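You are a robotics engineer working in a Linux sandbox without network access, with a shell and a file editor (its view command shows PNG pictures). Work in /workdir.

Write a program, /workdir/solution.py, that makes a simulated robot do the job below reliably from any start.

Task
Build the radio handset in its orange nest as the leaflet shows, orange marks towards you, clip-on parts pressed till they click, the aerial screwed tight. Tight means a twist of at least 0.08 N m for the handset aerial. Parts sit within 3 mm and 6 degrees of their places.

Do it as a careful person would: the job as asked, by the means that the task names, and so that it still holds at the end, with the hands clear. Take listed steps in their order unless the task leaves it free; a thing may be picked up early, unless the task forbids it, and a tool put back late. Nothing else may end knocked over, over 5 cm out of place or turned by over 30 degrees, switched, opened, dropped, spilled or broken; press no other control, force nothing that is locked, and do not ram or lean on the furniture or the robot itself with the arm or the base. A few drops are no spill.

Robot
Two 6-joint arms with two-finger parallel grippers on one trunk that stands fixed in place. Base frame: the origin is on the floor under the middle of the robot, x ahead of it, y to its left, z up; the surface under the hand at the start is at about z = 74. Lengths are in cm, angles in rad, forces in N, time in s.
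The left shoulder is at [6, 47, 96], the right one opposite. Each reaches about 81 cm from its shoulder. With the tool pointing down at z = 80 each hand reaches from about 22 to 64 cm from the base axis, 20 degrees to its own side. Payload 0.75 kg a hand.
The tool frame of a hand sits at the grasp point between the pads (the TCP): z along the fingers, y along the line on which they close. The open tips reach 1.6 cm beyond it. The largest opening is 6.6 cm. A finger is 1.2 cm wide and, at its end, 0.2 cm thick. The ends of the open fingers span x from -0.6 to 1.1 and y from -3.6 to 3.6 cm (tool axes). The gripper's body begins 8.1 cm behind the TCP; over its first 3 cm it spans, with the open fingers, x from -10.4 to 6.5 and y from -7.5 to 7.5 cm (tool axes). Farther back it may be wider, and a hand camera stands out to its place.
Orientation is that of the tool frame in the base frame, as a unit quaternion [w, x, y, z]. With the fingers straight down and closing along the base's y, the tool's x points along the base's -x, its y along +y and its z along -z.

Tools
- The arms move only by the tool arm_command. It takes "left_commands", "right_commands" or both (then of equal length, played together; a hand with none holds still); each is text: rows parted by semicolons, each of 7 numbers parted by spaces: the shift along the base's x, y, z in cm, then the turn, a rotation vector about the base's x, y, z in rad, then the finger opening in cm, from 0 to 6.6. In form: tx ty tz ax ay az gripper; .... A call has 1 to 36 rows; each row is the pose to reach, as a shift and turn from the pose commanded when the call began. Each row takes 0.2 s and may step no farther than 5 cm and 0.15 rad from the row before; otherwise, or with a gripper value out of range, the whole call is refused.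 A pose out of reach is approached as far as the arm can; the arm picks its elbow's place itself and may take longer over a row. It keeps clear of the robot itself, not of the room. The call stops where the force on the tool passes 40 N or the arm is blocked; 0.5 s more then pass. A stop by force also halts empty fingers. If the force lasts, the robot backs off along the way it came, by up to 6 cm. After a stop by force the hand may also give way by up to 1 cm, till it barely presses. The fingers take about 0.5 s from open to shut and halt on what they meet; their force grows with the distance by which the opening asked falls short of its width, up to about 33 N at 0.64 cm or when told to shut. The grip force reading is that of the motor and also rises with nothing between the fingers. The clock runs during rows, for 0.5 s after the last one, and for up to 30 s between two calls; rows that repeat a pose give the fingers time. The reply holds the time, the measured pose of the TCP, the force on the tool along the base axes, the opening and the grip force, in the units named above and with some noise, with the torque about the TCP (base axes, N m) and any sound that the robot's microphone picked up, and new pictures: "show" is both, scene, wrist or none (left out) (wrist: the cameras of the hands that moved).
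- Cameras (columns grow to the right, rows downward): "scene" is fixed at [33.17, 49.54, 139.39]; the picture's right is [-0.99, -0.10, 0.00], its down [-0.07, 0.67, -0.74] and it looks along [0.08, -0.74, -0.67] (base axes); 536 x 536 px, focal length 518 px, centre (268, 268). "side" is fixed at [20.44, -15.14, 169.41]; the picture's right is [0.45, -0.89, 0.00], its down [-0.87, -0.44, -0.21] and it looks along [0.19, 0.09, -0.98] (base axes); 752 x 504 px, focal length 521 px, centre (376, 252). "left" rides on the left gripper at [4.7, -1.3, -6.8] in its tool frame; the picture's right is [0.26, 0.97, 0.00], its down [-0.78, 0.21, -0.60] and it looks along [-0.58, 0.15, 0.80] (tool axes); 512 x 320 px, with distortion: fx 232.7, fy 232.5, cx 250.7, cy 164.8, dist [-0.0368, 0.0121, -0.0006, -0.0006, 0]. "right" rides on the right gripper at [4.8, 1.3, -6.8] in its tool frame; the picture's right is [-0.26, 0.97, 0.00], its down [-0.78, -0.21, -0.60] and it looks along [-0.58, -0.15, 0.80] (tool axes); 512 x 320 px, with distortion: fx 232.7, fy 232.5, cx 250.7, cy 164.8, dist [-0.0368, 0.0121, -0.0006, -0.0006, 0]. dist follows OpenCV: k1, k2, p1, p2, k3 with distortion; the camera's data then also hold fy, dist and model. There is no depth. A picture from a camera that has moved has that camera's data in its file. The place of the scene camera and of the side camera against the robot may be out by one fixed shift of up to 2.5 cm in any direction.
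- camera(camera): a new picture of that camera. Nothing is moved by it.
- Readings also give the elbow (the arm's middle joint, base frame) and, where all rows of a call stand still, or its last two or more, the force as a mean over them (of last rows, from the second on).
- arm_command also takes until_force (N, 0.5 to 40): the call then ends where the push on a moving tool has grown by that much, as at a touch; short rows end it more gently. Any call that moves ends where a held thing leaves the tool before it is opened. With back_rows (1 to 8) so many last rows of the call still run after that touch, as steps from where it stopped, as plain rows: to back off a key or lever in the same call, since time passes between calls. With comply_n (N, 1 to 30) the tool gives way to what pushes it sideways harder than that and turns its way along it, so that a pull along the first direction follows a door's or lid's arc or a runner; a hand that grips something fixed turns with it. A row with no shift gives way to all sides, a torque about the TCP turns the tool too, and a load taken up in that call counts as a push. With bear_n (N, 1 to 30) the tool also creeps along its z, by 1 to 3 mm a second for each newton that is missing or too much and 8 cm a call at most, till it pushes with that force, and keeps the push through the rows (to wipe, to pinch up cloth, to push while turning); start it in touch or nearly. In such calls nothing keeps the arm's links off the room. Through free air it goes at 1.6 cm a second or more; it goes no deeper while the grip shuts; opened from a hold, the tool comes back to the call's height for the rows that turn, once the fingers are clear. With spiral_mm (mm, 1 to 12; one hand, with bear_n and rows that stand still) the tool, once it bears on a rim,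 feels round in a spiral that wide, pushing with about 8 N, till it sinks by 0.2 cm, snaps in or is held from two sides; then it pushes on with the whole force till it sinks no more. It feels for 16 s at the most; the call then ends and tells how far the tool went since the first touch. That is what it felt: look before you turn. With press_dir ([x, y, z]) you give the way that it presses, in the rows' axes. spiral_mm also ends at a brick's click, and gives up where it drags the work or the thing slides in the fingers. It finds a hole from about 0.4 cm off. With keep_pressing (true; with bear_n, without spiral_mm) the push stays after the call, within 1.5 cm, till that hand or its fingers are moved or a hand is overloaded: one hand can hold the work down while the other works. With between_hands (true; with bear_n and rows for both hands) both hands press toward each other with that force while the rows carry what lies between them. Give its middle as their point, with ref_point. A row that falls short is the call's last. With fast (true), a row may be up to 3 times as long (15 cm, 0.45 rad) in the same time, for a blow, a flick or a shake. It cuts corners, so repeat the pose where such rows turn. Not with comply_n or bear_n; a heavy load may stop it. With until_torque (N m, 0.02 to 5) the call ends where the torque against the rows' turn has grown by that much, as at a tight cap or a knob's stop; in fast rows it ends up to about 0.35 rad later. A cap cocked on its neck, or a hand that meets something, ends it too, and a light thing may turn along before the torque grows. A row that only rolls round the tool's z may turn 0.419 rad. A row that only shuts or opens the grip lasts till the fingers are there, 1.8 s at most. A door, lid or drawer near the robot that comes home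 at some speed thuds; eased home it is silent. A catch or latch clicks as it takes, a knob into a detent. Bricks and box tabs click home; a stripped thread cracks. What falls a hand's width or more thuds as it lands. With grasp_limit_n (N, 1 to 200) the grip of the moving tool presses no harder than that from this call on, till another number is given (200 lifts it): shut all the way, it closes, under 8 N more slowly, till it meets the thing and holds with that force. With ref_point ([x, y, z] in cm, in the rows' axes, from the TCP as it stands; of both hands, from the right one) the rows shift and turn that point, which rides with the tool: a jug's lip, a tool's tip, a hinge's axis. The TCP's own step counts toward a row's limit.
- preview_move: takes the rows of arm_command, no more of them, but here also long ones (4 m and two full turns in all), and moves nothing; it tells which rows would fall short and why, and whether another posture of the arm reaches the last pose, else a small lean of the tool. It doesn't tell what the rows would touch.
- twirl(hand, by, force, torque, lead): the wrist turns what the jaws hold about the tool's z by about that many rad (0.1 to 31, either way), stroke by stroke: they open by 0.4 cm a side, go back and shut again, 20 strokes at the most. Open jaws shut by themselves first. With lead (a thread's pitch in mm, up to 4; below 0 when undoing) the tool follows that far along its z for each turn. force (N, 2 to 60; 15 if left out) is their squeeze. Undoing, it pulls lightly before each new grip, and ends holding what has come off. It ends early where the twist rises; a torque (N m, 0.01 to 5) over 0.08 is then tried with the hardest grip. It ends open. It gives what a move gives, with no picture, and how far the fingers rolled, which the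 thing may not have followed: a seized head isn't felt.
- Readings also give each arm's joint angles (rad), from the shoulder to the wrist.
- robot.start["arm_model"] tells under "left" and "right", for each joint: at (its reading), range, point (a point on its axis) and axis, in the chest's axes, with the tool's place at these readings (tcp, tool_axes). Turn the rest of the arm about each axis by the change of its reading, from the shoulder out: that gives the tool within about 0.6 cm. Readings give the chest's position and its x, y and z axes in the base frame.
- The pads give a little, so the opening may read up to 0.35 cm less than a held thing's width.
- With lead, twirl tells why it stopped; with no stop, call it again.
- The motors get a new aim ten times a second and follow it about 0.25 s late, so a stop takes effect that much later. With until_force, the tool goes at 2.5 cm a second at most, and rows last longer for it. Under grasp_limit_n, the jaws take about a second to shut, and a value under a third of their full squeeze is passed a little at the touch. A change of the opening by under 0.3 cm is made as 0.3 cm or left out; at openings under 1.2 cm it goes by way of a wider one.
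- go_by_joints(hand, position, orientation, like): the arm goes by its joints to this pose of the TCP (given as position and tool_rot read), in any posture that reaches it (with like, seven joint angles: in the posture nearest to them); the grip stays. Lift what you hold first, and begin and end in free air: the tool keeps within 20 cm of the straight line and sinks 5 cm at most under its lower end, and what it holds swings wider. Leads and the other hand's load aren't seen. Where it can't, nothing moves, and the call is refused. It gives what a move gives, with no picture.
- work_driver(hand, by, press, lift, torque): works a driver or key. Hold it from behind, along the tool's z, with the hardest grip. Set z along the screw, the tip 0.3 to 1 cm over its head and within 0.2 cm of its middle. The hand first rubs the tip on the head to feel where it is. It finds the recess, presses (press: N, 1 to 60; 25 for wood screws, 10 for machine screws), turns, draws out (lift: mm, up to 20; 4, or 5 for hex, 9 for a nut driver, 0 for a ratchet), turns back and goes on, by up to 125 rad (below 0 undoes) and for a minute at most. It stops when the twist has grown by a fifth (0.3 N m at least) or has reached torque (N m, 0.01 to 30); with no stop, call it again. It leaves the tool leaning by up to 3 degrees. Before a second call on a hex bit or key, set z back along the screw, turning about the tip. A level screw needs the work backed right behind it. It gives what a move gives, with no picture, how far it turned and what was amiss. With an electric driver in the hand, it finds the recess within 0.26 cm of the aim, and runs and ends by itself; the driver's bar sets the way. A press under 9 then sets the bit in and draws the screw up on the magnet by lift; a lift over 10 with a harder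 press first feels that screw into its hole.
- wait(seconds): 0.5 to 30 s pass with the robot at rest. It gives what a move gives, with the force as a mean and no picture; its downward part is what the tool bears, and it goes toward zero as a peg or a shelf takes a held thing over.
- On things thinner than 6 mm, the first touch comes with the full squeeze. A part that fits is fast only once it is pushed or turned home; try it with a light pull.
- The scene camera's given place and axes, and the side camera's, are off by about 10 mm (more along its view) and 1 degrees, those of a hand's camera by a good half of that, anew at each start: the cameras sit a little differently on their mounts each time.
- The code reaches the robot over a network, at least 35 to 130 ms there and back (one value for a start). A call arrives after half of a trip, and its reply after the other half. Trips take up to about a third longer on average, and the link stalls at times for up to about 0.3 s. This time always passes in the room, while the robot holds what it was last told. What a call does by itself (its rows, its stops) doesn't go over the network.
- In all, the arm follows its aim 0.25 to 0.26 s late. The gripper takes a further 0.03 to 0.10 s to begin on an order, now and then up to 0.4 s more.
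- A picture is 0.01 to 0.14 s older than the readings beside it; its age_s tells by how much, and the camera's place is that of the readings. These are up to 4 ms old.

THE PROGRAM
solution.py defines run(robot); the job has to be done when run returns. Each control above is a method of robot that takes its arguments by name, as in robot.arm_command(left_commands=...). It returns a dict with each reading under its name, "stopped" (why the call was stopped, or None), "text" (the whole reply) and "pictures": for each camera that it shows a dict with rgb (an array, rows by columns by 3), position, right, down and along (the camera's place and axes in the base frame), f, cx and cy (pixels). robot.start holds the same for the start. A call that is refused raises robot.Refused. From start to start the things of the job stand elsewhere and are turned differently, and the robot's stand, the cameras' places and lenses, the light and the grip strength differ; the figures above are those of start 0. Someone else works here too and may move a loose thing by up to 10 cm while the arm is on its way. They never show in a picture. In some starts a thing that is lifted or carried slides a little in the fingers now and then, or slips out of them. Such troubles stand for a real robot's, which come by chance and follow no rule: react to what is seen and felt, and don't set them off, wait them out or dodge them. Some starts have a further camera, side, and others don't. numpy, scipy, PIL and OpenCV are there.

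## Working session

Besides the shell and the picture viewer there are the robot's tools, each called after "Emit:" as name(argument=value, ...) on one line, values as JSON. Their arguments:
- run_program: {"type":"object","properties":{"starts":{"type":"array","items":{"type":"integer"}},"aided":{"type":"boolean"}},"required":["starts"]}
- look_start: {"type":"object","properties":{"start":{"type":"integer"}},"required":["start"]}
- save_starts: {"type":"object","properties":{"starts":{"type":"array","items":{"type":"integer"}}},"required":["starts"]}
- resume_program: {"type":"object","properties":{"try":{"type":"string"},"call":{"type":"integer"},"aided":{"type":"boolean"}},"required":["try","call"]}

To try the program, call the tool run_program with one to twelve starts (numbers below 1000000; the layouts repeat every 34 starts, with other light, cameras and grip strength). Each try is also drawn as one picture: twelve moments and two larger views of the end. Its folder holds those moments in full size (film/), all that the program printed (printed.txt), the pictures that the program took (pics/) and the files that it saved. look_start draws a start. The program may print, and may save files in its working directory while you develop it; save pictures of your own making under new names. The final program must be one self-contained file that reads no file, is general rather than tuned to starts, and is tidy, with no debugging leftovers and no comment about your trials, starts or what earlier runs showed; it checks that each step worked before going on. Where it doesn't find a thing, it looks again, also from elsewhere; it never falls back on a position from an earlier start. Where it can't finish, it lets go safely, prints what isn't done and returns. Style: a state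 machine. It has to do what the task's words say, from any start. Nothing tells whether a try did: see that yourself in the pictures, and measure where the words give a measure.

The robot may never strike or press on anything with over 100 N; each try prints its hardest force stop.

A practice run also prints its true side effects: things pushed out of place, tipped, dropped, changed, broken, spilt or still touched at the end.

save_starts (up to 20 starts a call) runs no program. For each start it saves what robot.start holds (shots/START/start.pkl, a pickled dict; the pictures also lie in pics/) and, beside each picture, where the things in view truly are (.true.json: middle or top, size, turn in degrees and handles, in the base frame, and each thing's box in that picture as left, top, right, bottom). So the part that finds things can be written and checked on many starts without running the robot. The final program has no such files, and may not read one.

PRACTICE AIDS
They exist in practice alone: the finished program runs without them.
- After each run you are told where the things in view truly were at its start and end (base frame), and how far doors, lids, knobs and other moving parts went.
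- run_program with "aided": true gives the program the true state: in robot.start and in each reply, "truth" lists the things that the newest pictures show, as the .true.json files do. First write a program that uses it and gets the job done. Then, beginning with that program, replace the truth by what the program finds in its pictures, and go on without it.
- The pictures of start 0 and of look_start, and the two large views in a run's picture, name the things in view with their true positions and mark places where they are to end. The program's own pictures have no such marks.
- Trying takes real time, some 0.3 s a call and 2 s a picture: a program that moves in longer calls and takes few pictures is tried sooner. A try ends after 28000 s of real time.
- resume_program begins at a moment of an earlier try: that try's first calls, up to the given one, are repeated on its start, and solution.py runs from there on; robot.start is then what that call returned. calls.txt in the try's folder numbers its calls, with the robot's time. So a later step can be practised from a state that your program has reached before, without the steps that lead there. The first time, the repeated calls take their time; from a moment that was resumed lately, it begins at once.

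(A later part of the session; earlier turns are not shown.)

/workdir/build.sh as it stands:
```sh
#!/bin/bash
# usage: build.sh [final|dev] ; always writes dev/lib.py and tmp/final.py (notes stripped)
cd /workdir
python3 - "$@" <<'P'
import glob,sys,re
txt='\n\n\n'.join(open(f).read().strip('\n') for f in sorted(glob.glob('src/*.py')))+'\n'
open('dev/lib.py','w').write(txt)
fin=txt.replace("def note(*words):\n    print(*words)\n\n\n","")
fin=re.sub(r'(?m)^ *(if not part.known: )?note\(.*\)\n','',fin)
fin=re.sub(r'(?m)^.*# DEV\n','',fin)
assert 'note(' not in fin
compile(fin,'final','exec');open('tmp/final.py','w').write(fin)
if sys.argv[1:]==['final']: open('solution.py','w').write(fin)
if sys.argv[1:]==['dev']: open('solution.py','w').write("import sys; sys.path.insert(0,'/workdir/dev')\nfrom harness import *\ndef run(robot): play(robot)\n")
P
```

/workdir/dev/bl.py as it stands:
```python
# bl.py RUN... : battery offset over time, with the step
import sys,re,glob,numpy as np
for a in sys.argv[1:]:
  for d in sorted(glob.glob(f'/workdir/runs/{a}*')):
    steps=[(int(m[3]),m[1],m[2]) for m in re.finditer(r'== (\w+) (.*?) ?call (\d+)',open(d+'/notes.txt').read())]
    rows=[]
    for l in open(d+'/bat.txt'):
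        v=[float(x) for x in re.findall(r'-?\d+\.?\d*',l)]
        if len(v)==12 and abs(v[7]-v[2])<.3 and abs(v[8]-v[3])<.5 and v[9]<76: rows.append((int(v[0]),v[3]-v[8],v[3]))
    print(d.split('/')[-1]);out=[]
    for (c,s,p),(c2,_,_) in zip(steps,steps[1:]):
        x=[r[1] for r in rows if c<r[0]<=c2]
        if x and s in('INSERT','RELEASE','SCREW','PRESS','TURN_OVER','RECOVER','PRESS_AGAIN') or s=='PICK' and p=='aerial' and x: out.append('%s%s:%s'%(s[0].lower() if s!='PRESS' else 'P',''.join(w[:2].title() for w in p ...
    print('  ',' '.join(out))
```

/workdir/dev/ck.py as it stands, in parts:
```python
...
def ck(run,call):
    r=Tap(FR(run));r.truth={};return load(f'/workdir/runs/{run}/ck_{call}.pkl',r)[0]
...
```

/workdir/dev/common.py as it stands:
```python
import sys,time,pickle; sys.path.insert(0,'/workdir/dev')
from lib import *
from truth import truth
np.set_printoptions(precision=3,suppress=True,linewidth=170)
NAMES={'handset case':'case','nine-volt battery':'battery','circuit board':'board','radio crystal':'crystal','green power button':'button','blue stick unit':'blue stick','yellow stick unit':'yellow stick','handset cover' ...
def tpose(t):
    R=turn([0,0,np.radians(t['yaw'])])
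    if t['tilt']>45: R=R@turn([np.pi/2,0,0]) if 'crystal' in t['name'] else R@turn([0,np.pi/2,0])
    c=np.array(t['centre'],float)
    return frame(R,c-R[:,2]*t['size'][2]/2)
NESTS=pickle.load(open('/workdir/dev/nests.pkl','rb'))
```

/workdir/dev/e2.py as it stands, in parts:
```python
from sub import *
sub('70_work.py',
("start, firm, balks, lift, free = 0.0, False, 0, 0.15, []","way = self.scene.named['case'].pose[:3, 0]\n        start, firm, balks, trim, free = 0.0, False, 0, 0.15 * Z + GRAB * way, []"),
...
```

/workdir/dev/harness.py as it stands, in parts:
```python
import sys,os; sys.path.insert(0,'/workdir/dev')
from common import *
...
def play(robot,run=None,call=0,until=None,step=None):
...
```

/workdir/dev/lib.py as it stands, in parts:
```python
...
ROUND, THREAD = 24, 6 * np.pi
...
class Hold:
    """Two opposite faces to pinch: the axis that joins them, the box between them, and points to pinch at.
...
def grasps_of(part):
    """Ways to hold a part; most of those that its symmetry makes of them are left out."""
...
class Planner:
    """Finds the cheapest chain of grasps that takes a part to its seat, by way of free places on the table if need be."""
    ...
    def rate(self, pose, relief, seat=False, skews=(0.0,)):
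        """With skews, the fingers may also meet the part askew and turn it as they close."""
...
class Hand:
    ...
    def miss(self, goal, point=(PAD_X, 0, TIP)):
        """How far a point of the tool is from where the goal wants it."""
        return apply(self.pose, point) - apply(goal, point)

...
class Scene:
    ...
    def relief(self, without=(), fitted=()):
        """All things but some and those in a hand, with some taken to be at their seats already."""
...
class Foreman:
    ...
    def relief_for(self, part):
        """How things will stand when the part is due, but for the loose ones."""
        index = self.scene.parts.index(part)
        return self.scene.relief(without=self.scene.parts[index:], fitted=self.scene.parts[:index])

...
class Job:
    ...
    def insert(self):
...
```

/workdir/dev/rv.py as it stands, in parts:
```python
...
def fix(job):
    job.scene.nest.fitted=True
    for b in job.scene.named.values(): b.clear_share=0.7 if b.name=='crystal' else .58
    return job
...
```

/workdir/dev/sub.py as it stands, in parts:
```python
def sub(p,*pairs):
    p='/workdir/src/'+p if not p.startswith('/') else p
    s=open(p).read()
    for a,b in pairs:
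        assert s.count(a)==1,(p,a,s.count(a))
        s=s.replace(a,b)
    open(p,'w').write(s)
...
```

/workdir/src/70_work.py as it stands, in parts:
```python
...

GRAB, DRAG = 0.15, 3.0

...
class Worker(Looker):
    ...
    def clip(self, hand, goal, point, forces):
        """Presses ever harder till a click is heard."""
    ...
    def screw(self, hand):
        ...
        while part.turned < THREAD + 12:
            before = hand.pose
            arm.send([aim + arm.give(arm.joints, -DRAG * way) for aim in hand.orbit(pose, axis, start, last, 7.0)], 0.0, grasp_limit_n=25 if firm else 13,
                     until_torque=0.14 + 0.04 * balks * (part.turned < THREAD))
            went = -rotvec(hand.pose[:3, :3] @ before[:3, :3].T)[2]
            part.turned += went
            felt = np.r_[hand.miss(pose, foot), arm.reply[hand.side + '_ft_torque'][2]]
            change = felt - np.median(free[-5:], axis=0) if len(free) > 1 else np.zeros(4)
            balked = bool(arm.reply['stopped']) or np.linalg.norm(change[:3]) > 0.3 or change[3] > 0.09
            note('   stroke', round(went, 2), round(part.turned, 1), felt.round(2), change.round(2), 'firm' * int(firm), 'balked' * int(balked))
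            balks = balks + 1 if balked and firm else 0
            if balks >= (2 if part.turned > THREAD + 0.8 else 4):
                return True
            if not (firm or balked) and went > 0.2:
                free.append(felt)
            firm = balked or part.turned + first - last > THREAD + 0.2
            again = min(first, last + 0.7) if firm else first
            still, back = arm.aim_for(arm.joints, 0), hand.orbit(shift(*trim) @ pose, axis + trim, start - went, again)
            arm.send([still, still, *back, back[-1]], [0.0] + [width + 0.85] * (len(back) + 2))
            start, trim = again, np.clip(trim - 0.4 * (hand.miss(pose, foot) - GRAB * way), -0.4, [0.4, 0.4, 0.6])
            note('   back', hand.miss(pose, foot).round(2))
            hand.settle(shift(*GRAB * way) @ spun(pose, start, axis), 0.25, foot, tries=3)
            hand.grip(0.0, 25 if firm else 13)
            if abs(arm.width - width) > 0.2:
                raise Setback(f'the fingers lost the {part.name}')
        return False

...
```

```bash
cd /workdir/dev; cat sub.py; cat > /tmp/e1.py <<'E'
import sys; sys.path.insert(0,'/workdir/dev')
from sub import *
sub('70_work.py',("GRAB, DRAG = 0.15, 3.0","GRAB, DRAG = 0.25, 4.0"),
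("balked = bool(arm.reply['stopped']) or np.linalg.norm(change[:3]) > 0.3 or change[3] > 0.09",
 "balked = bool(arm.reply['stopped']) or change[3] > 0.09 or part.turned > THREAD and np.linalg.norm(change[:3]) > 0.3"),
("start, trim = again, np.clip(trim - 0.4 * (hand.miss(pose, foot) - GRAB * way), -0.4, [0.4, 0.4, 0.6])",
 "start, trim = again, trim if firm else np.clip(trim - 0.4 * (hand.miss(pose, foot) - GRAB * way), -0.5, 0.6)"))
E
python3 /tmp/e1.py; cd ..; ./build.sh; cat > solution.py <<'E'
import sys; sys.path.insert(0,'/workdir/dev')
from harness import *
def run(robot): play(robot,'044_start90',250,until=lambda j,s:s.name=='VERIFY')
E
```

```text
def sub(p,*pairs):
    p='/workdir/src/'+p if not p.startswith('/') else p
    s=open(p).read()
    for a,b in pairs:
        assert s.count(a)==1,(p,a,s.count(a))
        s=s.replace(a,b)
    open(p,'w').write(s)
def cut(p,a,b,new=''):
    p='/workdir/src/'+p if not p.startswith('/') else p
    s=open(p).read();assert s.count(a)==1,(a,s.count(a));i=s.index(a);j=s.index(b,i+1) if b else len(s)
    open(p,'w').write(s[:i]+new+s[j:])
```

Emit:
resume_program(try="044_start90", call=250, aided=true)

```text
start 90: the program ran to its end; ended at 935 s after 57 calls; force stops 0; side effects: none; picture: runs/046_start90/film.png
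truly, at the start (base frame, cm): handset case middle [35.2, 12.1, 74.8], turned -87.0 degrees; nine-volt battery middle [43.0, 6.6, 74.8], turned -122.0 degrees; circuit board middle [50.9, 27.8, 74.8], turned -48.0 degrees; radio crystal middle [43.8, -2.5, 74.4], turned -48.0 degrees; green power button middle [48.3, -3.6, 74.6], turned 50.0 degrees; blue stick unit middle [64.0, -16.7, 75.3], turned -77.0 degrees; yellow stick unit middle [46.1, -12.7, 75.3], turned -67.0 degrees; handset cover middle [62.8, 3.3, 76.0], turned 68.0 degrees; handset aerial middle [52.6, -13.5, 78.5], turned -57.0 degrees; red lamp lens middle [42.0, 24.8, 74.7], turned 52.0 degrees; blue thumb cap middle [62.0, 22.3, 74.7], turned -105.0 degrees; yellow thumb cap middle [57.6, -11.8, 74.7], turned -19.0 degrees; new white gear middle [45.2, 45.5, 75.1], turned -90.0 degrees
truly, at the end (base frame, cm): handset case middle [51.7, 7.0, 75.4], turned -90.0 degrees; green power button middle [50.4, 5.9, 78.3], turned 48.0 degrees; blue stick unit middle [51.7, 11.2, 78.6], turned 90.0 degrees; yellow stick unit middle [51.7, 2.8, 78.6], turned -180.0 degrees; handset cover middle [51.7, 7.0, 77.8], turned -91.0 degrees; handset aerial middle [53.2, 7.0, 83.5], turned 38.0 degrees; red lamp lens middle [42.0, 24.8, 74.7], turned 52.0 degrees; blue thumb cap middle [62.0, 22.3, 74.7], turned -105.0 degrees; yellow thumb cap middle [57.6, -11.8, 74.7], turned -19.0 degrees; handset leaflet middle [83.5, 10.0, 87.3], turned -78.0 degrees; green cell middle [48.5, -56.2, 76.1], turned -50.0 degrees; green cell middle [54.7, -56.2, 76.1], turned 30.0 degrees; green cell middle [54.7, -62.0, 76.1], turned -10.0 degrees; new white gear middle [45.2, 45.5, 75.1], turned -90.0 degrees; green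 cell middle [60.9, -56.2, 76.1], turned 110.0 degrees
```

```bash
cd /workdir/dev; python3 bl.py 046; grep "stroke\|back\|sweep" ../runs/046_start90/notes.txt | paste - - | cut -c1-150; awk '{print $1,$5,$6,$8,$10,$11,$13}' ../runs/046_start90/bat.txt | tr -d ',()' | paste - - - -
```

```text
046_start90
   
   sweep 0.8000000000000003 -0.5999999999999999	   stroke 0.59 0.6 [ 0.08  0.17 -0.03  0.09] [0. 0. 0. 0.]  
   back [ 0.07 -0.15  0.38]	   stroke 1.41 2.0 [0.05 0.09 0.02 0.11] [0. 0. 0. 0.]  
   back [ 0.07 -0.1   0.2 ]	   stroke 1.4 3.4 [ 0.1  -0.01  0.17  0.1 ] [ 0.04 -0.14  0.17  0.  ]  
   back [ 0.07 -0.23  0.07]	   stroke 1.4 4.8 [ 0.09 -0.02  0.08  0.09] [ 0.01 -0.11  0.06 -0.01]  
   back [-0.01 -0.27  0.07]	   stroke 1.4 6.2 [0.09 0.11 0.04 0.09] [ 0.01  0.07 -0.01 -0.01]  
   back [-0.   -0.21  0.06]	   stroke 1.4 7.6 [ 0.1   0.14 -0.07  0.14] [ 0.01  0.05 -0.11  0.05]  
   back [-0.05 -0.23  0.04]	   stroke 1.4 9.0 [0.16 0.17 0.02 0.09] [ 0.07  0.09 -0.03 -0.01]  
   back [ 0.07 -0.13  0.01]	   stroke 1.39 10.4 [ 0.09  0.04 -0.01  0.15] [-0.01 -0.07 -0.05  0.06]  
   back [ 0.01 -0.33 -0.02]	   stroke 1.4 11.8 [ 0.06 -0.03 -0.03  0.12] [-0.03 -0.13 -0.05  0.03]  
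   back [ 0.04 -0.23 -0.05]	   stroke 1.4 13.2 [ 0.07  0.05 -0.07  0.12] [-0.02 -0.06 -0.06  0.  ]  
   back [-0.01 -0.35  0.1 ]	   stroke 1.4 14.6 [0.16 0.1  0.07 0.08] [ 0.06  0.05  0.11 -0.04]  
   back [ 0.04 -0.22  0.06]	   stroke 1.4 16.0 [ 0.07  0.15 -0.01  0.11] [-0.03  0.1  -0.   -0.01]  
   back [ 0.03 -0.2   0.04]	   stroke 1.4 17.4 [0.09 0.01 0.04 0.16] [ 0.02 -0.03  0.05  0.04]  
   back [ 0.01 -0.17 -0.13]	   stroke 1.4 18.8 [ 0.02  0.07 -0.12  0.16] [-0.04  0.02 -0.1   0.04]  
   back [-0.   -0.21 -0.39]	   stroke 0.26 19.0 [ 0.12  0.05 -0.4  -0.2 ] [ 0.05 -0.01 -0.39 -0.32] firm balked
   back [ 0.06  0.05 -0.4 ]	   stroke 0.13 19.2 [ 0.04  0.14 -0.14 -0.17] [-0.02  0.07 -0.12 -0.29] firm balked
   back [-0.02 -0.26 -0.38]	   stroke 0.06 19.2 [ 0.07  0.03 -0.36 -0.09] [ 0.   -0.03 -0.35 -0.21] firm balked
   back [ 0.04 -0.31  0.09]	   stroke 0.69 19.9 [ 0.07  0.2  -0.14  0.23] [ 0.    0.13 -0.13  0.11] firm balked
251 7.1 75.4 0   	252 7.1 75.4 0   	253 7.0 75.4 0   	254 7.1 75.4 0   
255 7.1 75.4 0   	256 6.9 75.4 0   	257 7.1 75.4 0   	258 6.9 75.4 0   
259 6.9 75.4 0   	260 7.1 75.4 0   	261 6.9 75.4 0   	262 6.9 75.4 0   
263 7.1 75.4 0   	264 6.9 75.4 0   	265 6.9 75.4 1   	266 7.1 75.4 0   
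267 6.9 75.4 0   	268 6.9 75.4 1   	269 7.1 75.4 0   	270 6.9 75.4 0   
271 6.9 75.4 0   	272 7.1 75.4 0   	273 6.9 75.4 0   	274 6.9 75.4 0   
275 7.1 75.4 0   	276 6.9 75.4 0   	277 6.9 75.4 0   	278 7.1 75.4 0   
279 6.9 75.4 0   	280 6.9 75.4 1   	281 7.1 75.4 0   	282 6.9 75.4 0   
283 6.9 75.4 0   	284 7.1 75.4 0   	285 6.9 75.4 0   	286 6.9 75.4 0   
287 7.1 75.4 0   	288 6.9 75.4 0   	289 6.9 75.4 0   	290 7.1 75.4 0   
291 6.9 75.4 0   	292 6.9 75.4 0   	293 7.0 75.4 0   	294 6.9 75.4 0   
295 6.9 75.4 0   	296 6.9 75.4 0   	297 7.0 75.4 0   	298 7.0 75.4 0   
299 6.9 75.4 0   	300 7.0 75.4 0   	301 7.0 75.4 0   	302 6.9 75.4 0   
303 7.0 75.4 0   	304 7.0 75.4 0   	305 7.0 75.4 0   	306 7.0 75.4 0   
307 7.0 75.4 0   			
```

```bash
cd /workdir/dev; grep -v "^   \[v" ../runs/044_start88/notes.txt | cut -c1-220 | awk '/== PLAN|== SEARCH|plan|>>|== PICK|== LOCATE|vs truth|width|miss/' | tail -70; ls ../runs/044_start88/ck_* | tr '\n' ' ' | sed 's#../runs/044_start88/##g'
```

```text
>> The battery is fitted.
== LOCATE board call 59 t 244 cpu 103
== PLAN board call 60 t 248 cpu 104
   plan board [('left', 1.7, 15)]
== PICK board call 60 t 248 cpu 106
   miss [0.11 0.04 0.04]
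   width 4.49 of 4.6 miss [ 0.3  -0.02 -0.03] 32.2
>> The board is fitted.
== LOCATE crystal call 74 t 280 cpu 112
== PLAN crystal call 77 t 297 cpu 116
   plan crystal [('right', 1.4, -8), ('left', 7.4, 45)]
== PICK crystal call 77 t 297 cpu 119
   miss [-0.02  0.09 -0.09]
   width 1.29 of 1.4 miss [-0.07  0.12 -0.11] 31.7
   miss [-0.14 -0.18 -0.17]
== LOCATE crystal call 87 t 323 cpu 122
== PLAN crystal call 89 t 332 cpu 126
   plan crystal [('left', 1.5, 7), ('left', 7.3, 45)]
== PICK crystal call 89 t 332 cpu 132
   miss [-0.   -0.09  0.01]
   width 1.2 of 1.3 miss [ 0.03 -0.07 -0.07] 32.1
   miss [ 0.02 -0.01 -0.11]
== LOCATE crystal call 100 t 372 cpu 134
== PLAN crystal call 102 t 378 cpu 138
   plan crystal [('left', 7.7, 45)]
== PICK crystal call 102 t 378 cpu 138
   miss [-0.02  0.08 -0.13]
   width 1.18 of 1.3 miss [-0.05  0.03 -0.14] 31.7
   miss [-0.01 -0.08  0.04]
== LOCATE crystal call 120 t 426 cpu 146
== PLAN crystal call 123 t 439 cpu 154
   plan crystal [('left', 8.4, 37), ('left', 7.3, 45)]
== PICK crystal call 123 t 439 cpu 168
   miss [-0.    0.08 -0.07]
   width 1.2 of 1.3 miss [-0.06 -0.   -0.06] 32.9
   miss [0.05 0.11 0.18]
== LOCATE crystal call 133 t 479 cpu 172
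== PLAN crystal call 135 t 487 cpu 177
   plan crystal [('left', 7.2, 45)]
== PICK crystal call 135 t 487 cpu 177
   miss [-0.06  0.01 -0.05]
   width 1.2 of 1.3 miss [-0.1   0.01 -0.07] 31.8
>> The crystal is fitted.
== LOCATE button call 150 t 520 cpu 183
== PLAN button call 152 t 534 cpu 188
   plan button []
>> The button cannot be taken from where it seems to be.
== SEARCH button call 152 t 534 cpu 192
== LOCATE button call 157 t 564 cpu 210
== PLAN button call 158 t 579 cpu 215
   plan button []
>> The button cannot be taken from where it seems to be.
== SEARCH button call 158 t 579 cpu 219
== LOCATE button call 163 t 611 cpu 238
== PLAN button call 164 t 629 cpu 240
   plan button [('left', 3.5, 15), ('left', 5.6, 45)]
== PICK button call 164 t 629 cpu 246
   miss [ 0.07  0.13 -0.01]
   width 0.0 of 1.2 miss [ 0.1  -0.    0.01] 24.9
>> Setback in PICK: the fingers did not close on the button
== LOCATE button call 171 t 655 cpu 250
== PLAN button call 173 t 672 cpu 265
   plan button []
>> The button cannot be taken from where it seems to be.
== SEARCH button call 173 t 672 cpu 268
== LOCATE button call 178 t 708 cpu 281
== PLAN button call 182 t 743 cpu 300
   plan button []
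>> The button cannot be taken from where it seems to be.
>> Not fitted: button, blue stick, yellow stick, cover, aerial, lens, blue cap, yellow cap.
ck_0.pkl ck_100.pkl ck_102.pkl ck_107.pkl ck_114.pkl ck_120.pkl ck_123.pkl ck_128.pkl ck_133.pkl ck_135.pkl ck_142.pkl ck_147.pkl ck_150.pkl ck_152.pkl ck_157.pkl ck_158.pkl ck_163.pkl ck_164.pkl ck_170.pkl ck_171.pkl ck_173.pkl ck_178.pkl ck_182.pkl ck_21.pkl ck_22.pkl ck_27.pkl ck_31.pkl ck_34.pkl ck_35.pkl ck_41.pkl ck_46.pkl ck_52.pkl ck_56.pkl ck_59.pkl ck_60.pkl ck_65.pkl ck_71.pkl ck_74.pkl ck_77.pkl ck_82.pkl ck_87.pkl ck_89.pkl ck_95.pkl 
```

View /workdir/runs/044_start88/film.png

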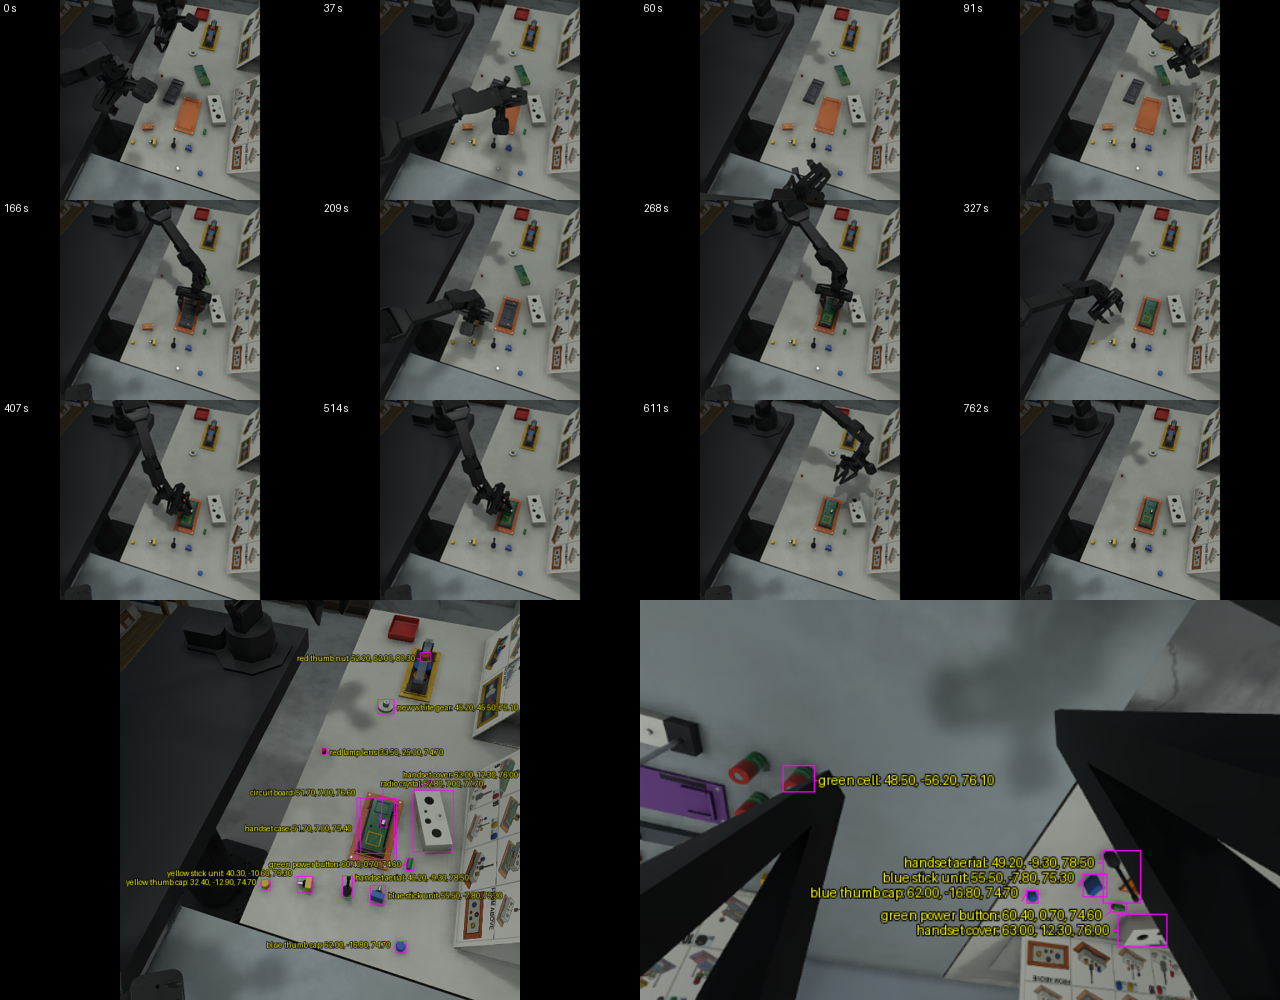

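```bash
cd /workdir/dev; export OPENBLAS_NUM_THREADS=1; python3 pf3.py 044_start88 152 button 0.05; python3 pf3.py 044_start88 21 button 0.3; grep -n "vs truth" ../runs/044_start88/notes.txt | cut -c1-400; cat rv.py ck.py
```

```text
[61.486  1.139 75.122] -0.05689450535427859 nest [52.698  7.298 74.922]
source
best by hand [inf inf] n [0 0]
left reachable 0 of 774
right reachable 0 of 774
seat
best by hand [0.9 2. ] n [398 222]
left reachable 3676 of 10248
  tilt,head (-22, 5) cost 0.0 room [3.8 6.  7.4] worst body pt [ 6.4  0.7 -5.6] [44.4 11.  83.4]
  tilt,head (-30, 5) cost 0.0 room [3.7 5.7 6.3] worst body pt [ 6.4  0.7 -5.6] [44.1 11.1 82.2]
  tilt,head (22, -2) cost 0.0 room [3.8 5.8 8.3] worst body pt [-10.4  -1.4  -8.1] [45.7 18.7 83.9]
  tilt,head (-22, 4) cost 0.0 room [3.8 6.  7.8] worst body pt [ 6.4 -2.  -5.6] [45.4 12.4 83.4]
  tilt,head (-22, 6) cost 0.0 room [3.8 6.  7.8] worst body pt [ 6.4  3.4 -5.6] [44.1 11.6 83.4]
  tilt,head (30, -1) cost 0.0 room [3.7 5.5 6.4] worst body pt [-10.4  -1.4  -8.1] [39.9 14.4 82.1]
  tilt,head (22, 0) cost 0.0 room [3.8 5.8 9.4] worst body pt [-10.4  -2.8  -8.1] [37.7  8.9 83.9]
  tilt,head (23, -2) cost 0.0 room [3.8 5.8 8.7] worst body pt [-9.3  2.8 -8.1] [45.4 17.7 84.4]
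right reachable 956 of 10248
  tilt,head (45, 1) cost 1.1 room [3.7 4.8 3.8] worst body pt [-10.4  -2.8  -8.1] [36.9  5.1 78.3]
  tilt,head (-45, -5) cost 1.1 room [3.7 5.1 5.3] worst body pt [ 6.4  3.4 -5.6] [41.6  7.  79.9]
  tilt,head (37, 2) cost 0.2 room [3.7 5.2 4.8] worst body pt [-11.8   0.  -11.3] [42.8 -8.9 81.9]
  tilt,head (-37, -4) cost 0.2 room [3.7 5.4 6.5] worst body pt [ 6.4 -3.4 -5.6] [47.4 -2.7 81.1]
  tilt,head (45, 3) cost 2.7 room [3.5 4.7 1. ] worst body pt [-10.4  -1.4  -8.1] [50.1 -8.  78.1]
  tilt,head (52, 3) cost 1.6 room [ 3.7  4.5 -0.7] worst body pt [-10.4  -1.4  -8.1] [50.1 -7.9 76.5]
  tilt,head (-52, -3) cost 2.1 room [3.7 4.8 3. ] worst body pt [  4.    0.7 -15.2] [50.8 -9.2 86.4]
  tilt,head (-45, -4) cost 0.9 room [3.7 5.1 5.3] worst body pt [ 6.4 -3.4 -5.6] [47.3 -2.8 79.9]
40:   vs truth case [0.9 0.3 0.5] battery [ 0.9 -0.1  0.5] board [0.8 0.3 0.5] crystal [1.2 0.1 0.5] button [1.1 0.4 0.5] blue stick [1.1 0.2 0.5] yellow stick [1.3 0.2 0.5] cover [1.  0.4 0.5] aerial [1.1 0.4 0.5] lens [0.9 0.3 0.5] blue cap [1.2 0.3 0.5] yellow cap [1.1 0.2 0.5]
# rv.py RUN ck view... : replays views from a checkpoint
from ck import *
import glob,json
from PIL import Image
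def hv(job,run,k):
    d=pickle.load(open(f'/workdir/runs/{run}/v{k:03d}.pkl','rb'));h=job.worker.hands[d['side']]
    J=[(f,json.load(open(f))['position']) for f in glob.glob(f'/workdir/runs/{run}/pics/*{d["side"]}.json')]
    g=min(J,key=lambda j:np.abs(np.subtract(j[1],d['meta']['position'])).sum())[0][:-4]+'png'
    h.arm.joints=d['joints'];h.arm.width=d['width']
    return h.view({'pictures':{h.side:{**d['meta'],'rgb':np.array(Image.open(g).convert('RGB'))}}})
def fix(job):
    job.scene.nest.fitted=True
    for b in job.scene.named.values(): b.clear_share=0.7 if b.name=='crystal' else .58
    return job
if __name__=='__main__':
    run=sys.argv[1];job=fix(ck(run,int(sys.argv[2])))
    for k in sys.argv[3:]:
        t=time.process_time();job.worker.see(hv(job,run,int(k)),job.part);print('cpu %.1f'%(time.process_time()-t))
from harness import *
class FR:
    Refused=ValueError
    def __init__(s,run): s.start=pickle.load(open(f'/workdir/runs/{run}/start.pkl','rb'))
def ck(run,call):
    r=Tap(FR(run));r.truth={};return load(f'/workdir/runs/{run}/ck_{call}.pkl',r)[0]
lib.note=printTraceback (most recent call last):
  File "/workdir/dev/pf3.py", line 22, in <module>
    job=fix(ck(sys.argv[1],int(sys.argv[2])));p=job.scene.named[sys.argv[3]];sc=job.scene;print(p.middle,np.degrees(heading(p.pose)),'nest',sc.nest.middle)
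                                                                                                ^^^^^^^^
  File "/workdir/dev/lib.py", line 382, in middle
    return apply(self.pose, self.shape.centre)
  File "/workdir/dev/lib.py", line 49, in apply
    return np.asarray(points, float) @ pose[:3, :3].T + pose[:3, 3]
                                       ~~~~^^^^^^^^
TypeError: 'NoneType' object is not subscriptable
```

```bash
cd /workdir; cat src/35_hand.py src/60_scene.py
```

```text
# ---------------------------------------------------------------- the gripper

TIP = 1.6
PAD_X = 0.34
# Sections of a finger: z, then its span along x and, from the pad outwards, along y.
FINGER = np.array([(TIP, -0.154, 0.833, 0.0, 0.162), (-0.9, -1.019, 1.343, 0.232, 1.245), (-2.2, -1.6, 1.6, 0.25, 1.85),
                   (-5.5, -3.4, 1.6, 0.25, 2.0)])
KNUCKLE = np.array([(-3.0, -1.0, 1.8, 0.6, 3.4), (-5.5, -3.0, 2.0, 0.6, 4.0)])
# The faces of the gripper's body: the rail, the hand camera, the block that stands out opposite, and the wrist.
BODY = (((-3.4, 3.0), (-7.5, 7.5), (-8.1, -8.1)), ((3.0, 6.4), (-3.4, 3.4), (-5.6, -5.6)), ((6.5, 6.5), (-3.4, 3.4), (-8.1, -6.8)),
        ((-10.4, -4.8), (-2.8, 2.8), (-8.1, -8.1)), ((-11.8, -11.8), (-2.8, 2.8), (-14, -10)),
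        ((4, 4), (-3.5, 3.5), (-18, -9.7)), ((-4, -4), (-3.5, 3.5), (-18, -15.5)))
# The corners of the open gripper that the robot keeps clear of its own trunk.
CORNERS = np.array([*product((-1.8, 1.9), (-3.7, 3.7), [TIP]), *product((-2.0, 2.0), (-5.5, 5.5), [-4.0]),
                    *product((-3.4, 6.5), (-8.1, 0, 8.1), [-8.1]), *product([6.5], (-3, 3), [-5.6]), *product([-10.4], (-3, 3), [-11])])


def section(row, width, side):
    z, x0, x1, y0, y1 = row
    return np.array([(x0, y0, z), (x1, y0, z), (x1, y1, z), (x0, y1, z)]) * [1, side, 1] + side * width / 2 * Y


def finger_shape(width):
    """The outlines of the fingers' ends."""
    shape = Shape()
    for side in (-1, 1):
        tip, root = (section(row, width, side) for row in FINGER[:2])
        shape.solid(np.vstack([tip, root]))
        normals = unit(np.cross(tip - root, np.roll(root, -1, axis=0) - root))
        normals *= np.sign((normals * (root - shape.corners[-1].mean(axis=0))).sum(axis=1, keepdims=True))
        for k in range(4):
            shape.edge(tip[k], root[k], normals[k - 1], normals[k], 'dark', 0)
            shape.edge(tip[k], tip[(k + 1) % 4], normals[k], Z, 'dark', 0)
    return shape


def lattice(xs, ys, zs, spacing):
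    return np.array(list(product(*(np.linspace(a, b, int(np.ceil((b - a) / spacing)) + 1) for a, b in (xs, ys, zs)))))


def finger_points(rows, count, width, opening):
    """Points on the space that both fingers sweep between two widths."""
    steps = np.linspace(0, 1, count)[:, None]
    return np.array([(x, side * y, z) for z, x0, x1, y0, y1 in rows[0] + steps * (rows[1] - rows[0])
                     for x in (x0, (x0 + x1) / 2, x1) for y in (width / 2 + y0, opening / 2 + y1) for side in (-1, 1)])


@cache
def gripper_points(width, opening):
    """The gripper's surface, in three groups from the fingertips to the body."""
    return (finger_points(FINGER[:2], 7, width, opening),
            np.vstack([finger_points(rows, 4, width, opening) for rows in (FINGER[1:3], FINGER[2:], KNUCKLE)]),
            np.vstack([lattice(*face, 1.4) for face in BODY]))


def block_fingers(view, mount, width):
    """Marks the pixels that the fingers cover."""
    for side, rows in product((-1, 1), (FINGER[:2], FINGER[1:3], FINGER[2:], KNUCKLE)):
        corners = np.vstack([section(row, width, side) for row in rows])
        pixels = view.project(apply(inverse(mount), corners))
        cv2.fillConvexPoly(view.blocked, cv2.convexHull(np.round(pixels).astype(np.int32)), 1)
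    view.blocked = cv2.dilate(view.blocked, cv2.getStructuringElement(cv2.MORPH_ELLIPSE, (7, 7)))


def find_mount(view, told, width):
    """Where the camera truly sits on the gripper, from the fingers in its picture."""
    shape, prior = finger_shape(width), inverse(told)
    firm = firmness(prior, np.eye(3), 0.006, [0.35, 0.35, 0.7], about=told[:3, 3])
    starts = sorted((slide_search(view, shape, shift(z=z) @ prior, 28) for z in np.arange(-1.6, 1.7, 0.4)), key=lambda s: -s[0])
    match = max((refine(view, shape, pose, prior, firm) for _, pose in starts[:3]), key=lambda m: m.share)
    return inverse(match.pose), match.share
# ---------------------------------------------------------------- keeping track of things

TABLE = 74.0


def spreads(pose, axes, turns, shifts, about=(0, 0, 0)):
    return np.linalg.inv(firmness(pose, axes, turns, shifts, about))


def silhouette(view, shape, pose):
    return cv2.convexHull(np.round(view.project(apply(pose, shape.hull))).astype(np.int32))


def pixel_doubt(view, shape, pose, cov):
    """By how many pixels the shape's corners may be out."""
    corners = shape.hull[::1 + len(shape.hull) // 8]
    seen = apply(pose, corners)
    moves = [view.project(apply(nudge(pose, 0.01 * step), corners)) - view.project(seen) for step in np.linalg.cholesky(cov).T]
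    return 100 * np.sqrt(np.square(moves).sum(axis=(0, 2)).mean() / 2)


class Scene:
    """The nest and the parts, as the hands' cameras have shown them."""

    def __init__(self, belief):
        self.belief = belief
        self.nest, self.parts = Body('nest', nest_shape(), 2, (UPRIGHT,)), kit()
        self.nest.fitted = True
        self.named = {body.name: body for body in (self.nest, *self.parts)}

    @property
    def level(self):
        return self.nest.pose[2, 3] if self.nest.known else TABLE

    def others(self, view, body):
        return [other for other in self.named.values()
                if other is not body and other.known and other.carrier in (None, self.nest, view.hand)]

    def screens(self, view, body, pose):
        """The things that may hide some of a body at this pose in the camera's axes."""
        x, y, w, h = cv2.boundingRect(silhouette(view, body.shape, pose))
        found = []
        for other in self.others(view, body):
            place = view.sees(other)
            a, b, c, d = cv2.boundingRect(silhouette(view, other.shape, place))
            if apply(place, other.shape.hull)[:, 2].min() > 0.5 and a < x + w and x < a + c and b < y + h and y < b + d:
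                found.append((other.shape, place))
        return found

    def fit_near(self, view, body, pose, cov, screens):
        """The best match near a pose that is known this well."""
        firm, doubt = np.linalg.inv(cov), pixel_doubt(view, body.shape, pose, cov)
        starts = [pose]
        if doubt > 1.5:
            centre = apply(pose, body.shape.centre)
            along = centre @ pose[:3, :3]
            scale = np.sqrt(along @ cov[3:, 3:] @ along) / (centre @ centre)
            vague = scale * np.ptp(silhouette(view, body.shape, pose), axis=0).max() > 3
            starts += [slide_search(view, body.shape, shift(*(k * scale * centre)) @ pose, 3 * doubt + 2, screens)[1]
                       for k in ((-1.4, 0, 1.4) if vague else (0,))]
        reaches = (10, 7, 5, 3, 2, 1.5, 1.5)[np.searchsorted([-8, -5, -1.5], -doubt):]
        return max((refine(view, body.shape, start, pose, firm, screens, reaches) for start in starts), key=lambda m: m.count)

    def match(self, view, body):
        """The best match where a body is thought to be; None if too little of it shows."""
        pose = view.sees(body)
        if apply(pose, body.shape.centre)[2] < 3:
            return None
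        screens = self.screens(view, body, pose)
        if len(visible_edges(view, body.shape, pose, screens).index) < 16:
            return None
        return self.fit_near(view, body, pose, self.belief.spread(view, body), screens)

    def loosen(self, view, body, amount):
        """Allows for the body to have moved: in the fingers, on the table or, if it is fixed, as the arm's play makes it seem."""
        if body.carrier is view.hand:
            view.hand.may_have_slid(amount)
        elif body.fitted:
            self.belief.loosen(view.hand.calibration, np.diag(np.r_[[0] * 12, amount * Calibration.PLAY, [0] * 6] ** 2))
        else:
            self.belief.loosen(body, amount ** 2 * spreads(body.pose, np.eye(3), (0.002, 0.002, 0.04), (0.13, 0.13, 0.02), body.shape.centre))

    def match_freely(self, view, body, match):
        """A clearly better match that is found by doubting what is known, or else this one."""
        known = self.belief.cov.copy()
        self.loosen(view, body, 3.0)
        freer = self.match(view, body)
        if freer.share > max(body.clear_share + 0.04, match.share + 0.15) and freer.count > 18:
            return freer
        self.belief.cov = known
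        return match

    def take_in(self, view, only=None):
        """Learns from all that is near in a view, the fixed and the clearest first; gives the share of each thing's edges that showed."""
        near = [body for body in ([only] if only else self.others(view, None))
                if np.ptp(body.shape.hull, axis=0).max() > 0.065 * np.linalg.norm(body.middle - view.pose[:3, 3])]
        for body in near:
            if body.carrier is self.nest and not body.fitted:
                self.loosen(view, body, 0.2)
        matches = {body: match for body in near if (match := self.match(view, body))}
        order = sorted(matches, key=lambda body: -(1 + 2 * body.fitted) * matches[body].count * matches[body].share ** 2)
        anchored = False
        for body in order:
            match = matches[body] if body is order[0] or body.carrier is view.hand else self.match(view, body)
            if match and match.share < body.clear_share and not (body.faint or body.fitted and anchored):
                match = self.match_freely(view, body, match)
            if not match:
                continue
            matches[body] = match
            if match.share > (0.4 if body.carrier is view.hand else body.clear_share):
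                self.belief.absorb(view, body, match)
                anchored |= body.fitted
            elif match.share > 0.4 and not body.fitted:
                body.correct(gap(view.sees(body), match.pose))
        return {body: matches[body].share for body in order}

    def put(self, part, carrier, pose, cov):
        part.carrier, part.local = carrier, inverse(carrier.pose) @ pose
        self.belief.reset(part, cov)

    def lay(self, part, pose, place=0.3, yaw=0.08):
        """The part rests on the table at about this pose."""
        up = pose[2, :3]
        rotation = aligning(pose[:3, :3] @ (np.sign(up) * (np.abs(up) == np.abs(up).max())), Z) @ pose[:3, :3]
        pose = part.resting(rotation, apply(pose, part.shape.centre) * [1, 1, 0] + self.level * Z)
        self.put(part, self.nest, pose, spreads(pose, np.eye(3), (0.005, 0.005, yaw), (place, place, 0.05), part.shape.centre))

    def lose(self, part):
        if part.known:
            part.last_seen = part.middle
        part.carrier = part.local = None
        part.fitted = part.sure = part.doubted = part.caught = False
        part.ends_alike, part.turned = part.name == 'crystal', 0.0

    def seat_of(self, part):
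        """Where the part belongs, by where its host is."""
        host = self.named[part.host]
        if host is self.nest or not host.fitted:
            return self.nest.pose @ part.seat
        level = host.nearest(host.local, np.eye(4))
        return self.nest.pose @ shift(*(level[:3, 3] - host.seat[:3, 3])) @ spun(part.seat, heading(level), host.seat[:3, 3])

    @property
    def deck(self):
        """The height of the handset's top face over the table."""
        tops = (('cover', COVER_TOP), ('board', BOARD_TOP), ('case', CASE_FLOOR))
        return next((self.named[name].seat[2, 3] + top for name, top in tops if self.named[name].fitted), NEST_TOP)

    @property
    def exposed(self):
        """The fitted parts that show from above."""
        lid = max((k for k, part in enumerate(self.parts) if part.fitted and part.name in ('board', 'cover')), default=0)
        return [part for k, part in enumerate(self.parts) if part.fitted and (k >= lid or part.name == 'button')]

    def offset(self, part):
        """By how much the part is turned and shifted from its seat."""
        return gap(part.nearest(self.seat_of(part), part.pose), part.pose)

    def relief(self, without=(), fitted=()):
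        """All things but some and those in a hand, with some taken to be at their seats already."""
        lying = [body for body in self.named.values() if body.known and body.carrier in (None, self.nest)]
        things = [(body.shape, self.seat_of(body) if body in fitted else body.pose) for body in lying if body not in without]
        places = [(part.middle if part.known else part.last_seen, part) for part in self.parts]
        return Relief(self.nest.pose[:3, 3], things, [(place, np.ptp(part.shape.hull, axis=0)[:2].max() / 2 + 2)
                                                      for place, part in places if place is not None])
```

```bash
cd /workdir/dev; export OPENBLAS_NUM_THREADS=1; cat plansim.py; grep -o '"name": "green power button"[^}]*' ../shots/20/pics/*.true.json | head -2 | cut -c1-400; time python3 plansim.py 0 20; python3 pf3.py 044_start88 22 button 0.3 | head -12
```

```text
from common import *
import lib
class FR:
    def __init__(s,k): s.start=pickle.load(open(f'/workdir/shots/{k}/start.pkl','rb'))
def setup(s,seed=0):
    w=Worker(FR(s));sc=w.scene;rng=np.random.default_rng(s+100*seed)
    sc.nest.local=frame(turn(-np.pi/2*Z),(*NESTS[s][:2],74));T={NAMES[n]:t for n,t in truth(s).items() if n in NAMES}
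    for p in sc.parts:
        P=tpose(T[p.name])
        if p.name=='button' or 'stick' in p.name: P=spun(P,rng.uniform(0,6.28),np.array(T[p.name]['centre'])) if seed else P
        if seed: P=shift(*rng.normal(0,.12,2))@P
        sc.lay(p,P);p.last_seen=p.middle
    for h in w.hands.values(): h.arm.joints=h.joints_for(frame(DOWN,(40,15*SIDES[h.side],85)))
    return w
def sim(s,seed=0):
    w=setup(s,seed);sc=w.scene;F=Foreman(sc,w.hands);out=[];t=time.time();N=Counter()
    for k in range(45):
        if not F.loose(): break
        p,ch=F.next_moves({q for q in sc.parts if N[q]>3});N[p]+=1
        if not ch: out.append('FAIL:'+p.name);break
        m=ch[0];ab=''.join(x[:3] for x in p.name.split())[:6]
        if len(ch)==1 and p.joint=='thread' and not p.caught: p.local=p.seat.copy();p.caught=True;continue
        if len(ch)==1: p.local=p.seat.copy();p.fitted=True
        else: sc.lay(p,m.target)
        if m.cost>6 or len(ch)>1 and p is not F.loose()[0] or len(ch)>2 or not m.grasp.hold.firm: out.append('%s%s%s%d'%(ab,'' if len(ch)==1 else '>' if p is F.loose()[0] else '*','' if m.grasp.hold.firm else '!',m.cost))
    print(s,'n=%d %ds'%(k,time.time()-t),' '.join(out),flush=True)
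if __name__=='__main__':
    for s in sys.argv[2:]: sim(int(s),int(sys.argv[1]))
../shots/20/pics/000_left.true.json:"name": "green power button", "centre": [60.4, 0.7, 74.6], "size": [1.2, 1.2, 2.5], "yaw": -152.0, "tilt": 90, "foot_top_z": [74.0, 75.2], "box": [135, 157, 149, 166]
../shots/20/pics/000_right.true.json:"name": "green power button", "centre": [60.4, 0.7, 74.6], "size": [1.2, 1.2, 2.5], "yaw": -152.0, "tilt": 90, "foot_top_z": [74.0, 75.2]
20 n=17 46s blusti*2 but*12 cry7 but6 yelsti7
[61.433  1.159 75.042] 1.7042305455299456 nest [52.666  7.429 74.849]
source
best by hand [inf inf] n [0 0]
left reachable 0 of 774
right reachable 0 of 774
seat
best by hand [0.9 2. ] n [398 220]
left reachable 3772 of 10248
  tilt,head (-22, 5) cost 0.0 room [3.8 6.  7.5] worst body pt [ 6.4  0.7 -5.6] [44.4 11.1 83.3]
  tilt,head (-30, 5) cost 0.0 room [3.7 5.7 6.3] worst body pt [ 6.4  0.7 -5.6] [44.1 11.2 82.2]
  tilt,head (22, -2) cost 0.0 room [3.8 5.8 8.3] worst body pt [-10.4  -1.4  -8.1] [45.7 18.9 83.9]
  tilt,head (-22, 4) cost 0.0 room [3.8 6.  7.8] worst body pt [ 6.4 -2.  -5.6] [45.4 12.6 83.3]
real	0m48.289s
user	0m46.030s
sys	0m2.126s
```

```bash
cd /workdir/dev; export OPENBLAS_NUM_THREADS=1; cat > /tmp/t1.py <<'E'
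import sys; sys.path.insert(0,'/workdir/dev')
from rv import *
job=fix(ck('044_start88',22));sc=job.scene;p=sc.named['button'];hands=list(job.worker.hands.values())
for h in hands: print(h.side,h.calibration.values.round(3))
loose=[q for q in sc.parts]
for name,holds in (('round',p.holds[:1]),('ends',[Hold(2,((-0.4,0.4),(-0.4,0.4),(0,2.48)),[(0,0,1.24)],4.0,firm=False)])):
    p.holds=holds;grasps_of.cache_clear();pl=Planner(p,hands,1.0)
    for rn,rel in (('now',sc.relief(without=[p])),('noloose',sc.relief(without=loose)),('later',job.foreman.relief_for(p))):
        print(name,len(pl.grasps),rn,[(k,(pl.rate(p.pose,rel,skews=np.radians([k])).costs+pl.costs).min(axis=1).round(1).tolist()) for k in (-45,-36,-25,-12,0,12,25,36,45)])
E
python3 /tmp/t1.py; for r in ../runs/04[04]*; do echo $r $(grep "vs truth" $r/notes.txt | cut -c1-60); done
```

```text
left [-0.007 -0.004 -0.008 -0.007 -0.018  0.017  0.     0.033  0.077  0.156 -0.205  0.    -0.    -0.001 -0.001  0.001  0.001 -0.001 -0.005 -0.    -0.001 -0.004 -0.01  -0.02 ]
right [-0.008  0.001 -0.015  0.03  -0.031  0.057  0.     0.134 -0.164 -0.016 -0.226  0.    -0.001 -0.001 -0.001  0.     0.001  0.001  0.007 -0.001  0.002  0.065  0.06   0.03 ]
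round 1220 now [(-45, [inf, inf]), (-36, [inf, inf]), (-25, [inf, inf]), (-12, [inf, inf]), (0, [inf, inf]), (12, [inf, inf]), (25, [inf, inf]), (36, [inf, inf]), (45, [16.7, inf])]
round 1220 noloose [(-45, [inf, inf]), (-36, [inf, inf]), (-25, [inf, inf]), (-12, [inf, inf]), (0, [inf, inf]), (12, [inf, inf]), (25, [inf, inf]), (36, [14.0, inf]), (45, [16.0, inf])]
round 1220 later [(-45, [inf, inf]), (-36, [inf, inf]), (-25, [inf, inf]), (-12, [inf, inf]), (0, [inf, inf]), (12, [inf, inf]), (25, [inf, inf]), (36, [inf, inf]), (45, [inf, inf])]
ends 16 now [(-45, [inf, inf]), (-36, [18.8, inf]), (-25, [16.5, inf]), (-12, [inf, inf]), (0, [inf, inf]), (12, [inf, inf]), (25, [inf, inf]), (36, [inf, inf]), (45, [inf, inf])]
ends 16 noloose [(-45, [20.7, inf]), (-36, [18.8, inf]), (-25, [16.5, inf]), (-12, [inf, inf]), (0, [inf, inf]), (12, [inf, inf]), (25, [inf, inf]), (36, [inf, inf]), (45, [inf, inf])]
ends 16 later [(-45, [inf, inf]), (-36, [inf, inf]), (-25, [inf, inf]), (-12, [inf, inf]), (0, [inf, inf]), (12, [inf, inf]), (25, [inf, inf]), (36, [inf, inf]), (45, [inf, inf])]
../runs/040_start112 vs truth case [0.4 0. 0.1] battery [ 0.9 -0.5 0.2] boar
../runs/040_start71 vs truth case [ 0. -0.3 0.3] battery [ 0.3 -0.1 0.4] b
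../runs/040_start72 vs truth case [ 1. 0.2 -0.1] battery [ 1.2 0.3 -0. ] b
../runs/040_start87 vs truth case [-0.1 -0. 0.3] battery [0. 0.2 0.4] boar
../runs/044_start76 vs truth case [-0.1 -0.1 0.2] battery [-0.3 -0.3 0.2] b
../runs/044_start84 vs truth case [ 0.2 -0.2 0.2] battery [ 0.2 -0.1 0.2] b
../runs/044_start88 vs truth case [0.9 0.3 0.5] battery [ 0.9 -0.1 0.5] boar
../runs/044_start90 vs truth case [-0.5 0. 0.4] battery [-0.4 0.2 0.4] b
../runs/044_start95 vs truth case [1.1 0.3 0.2] battery [1. 0.1 0.3] board [
../runs/044_start97 vs truth case [-0.4 -0.2 0.2] battery [-0.6 -0.3 0.3] b
```

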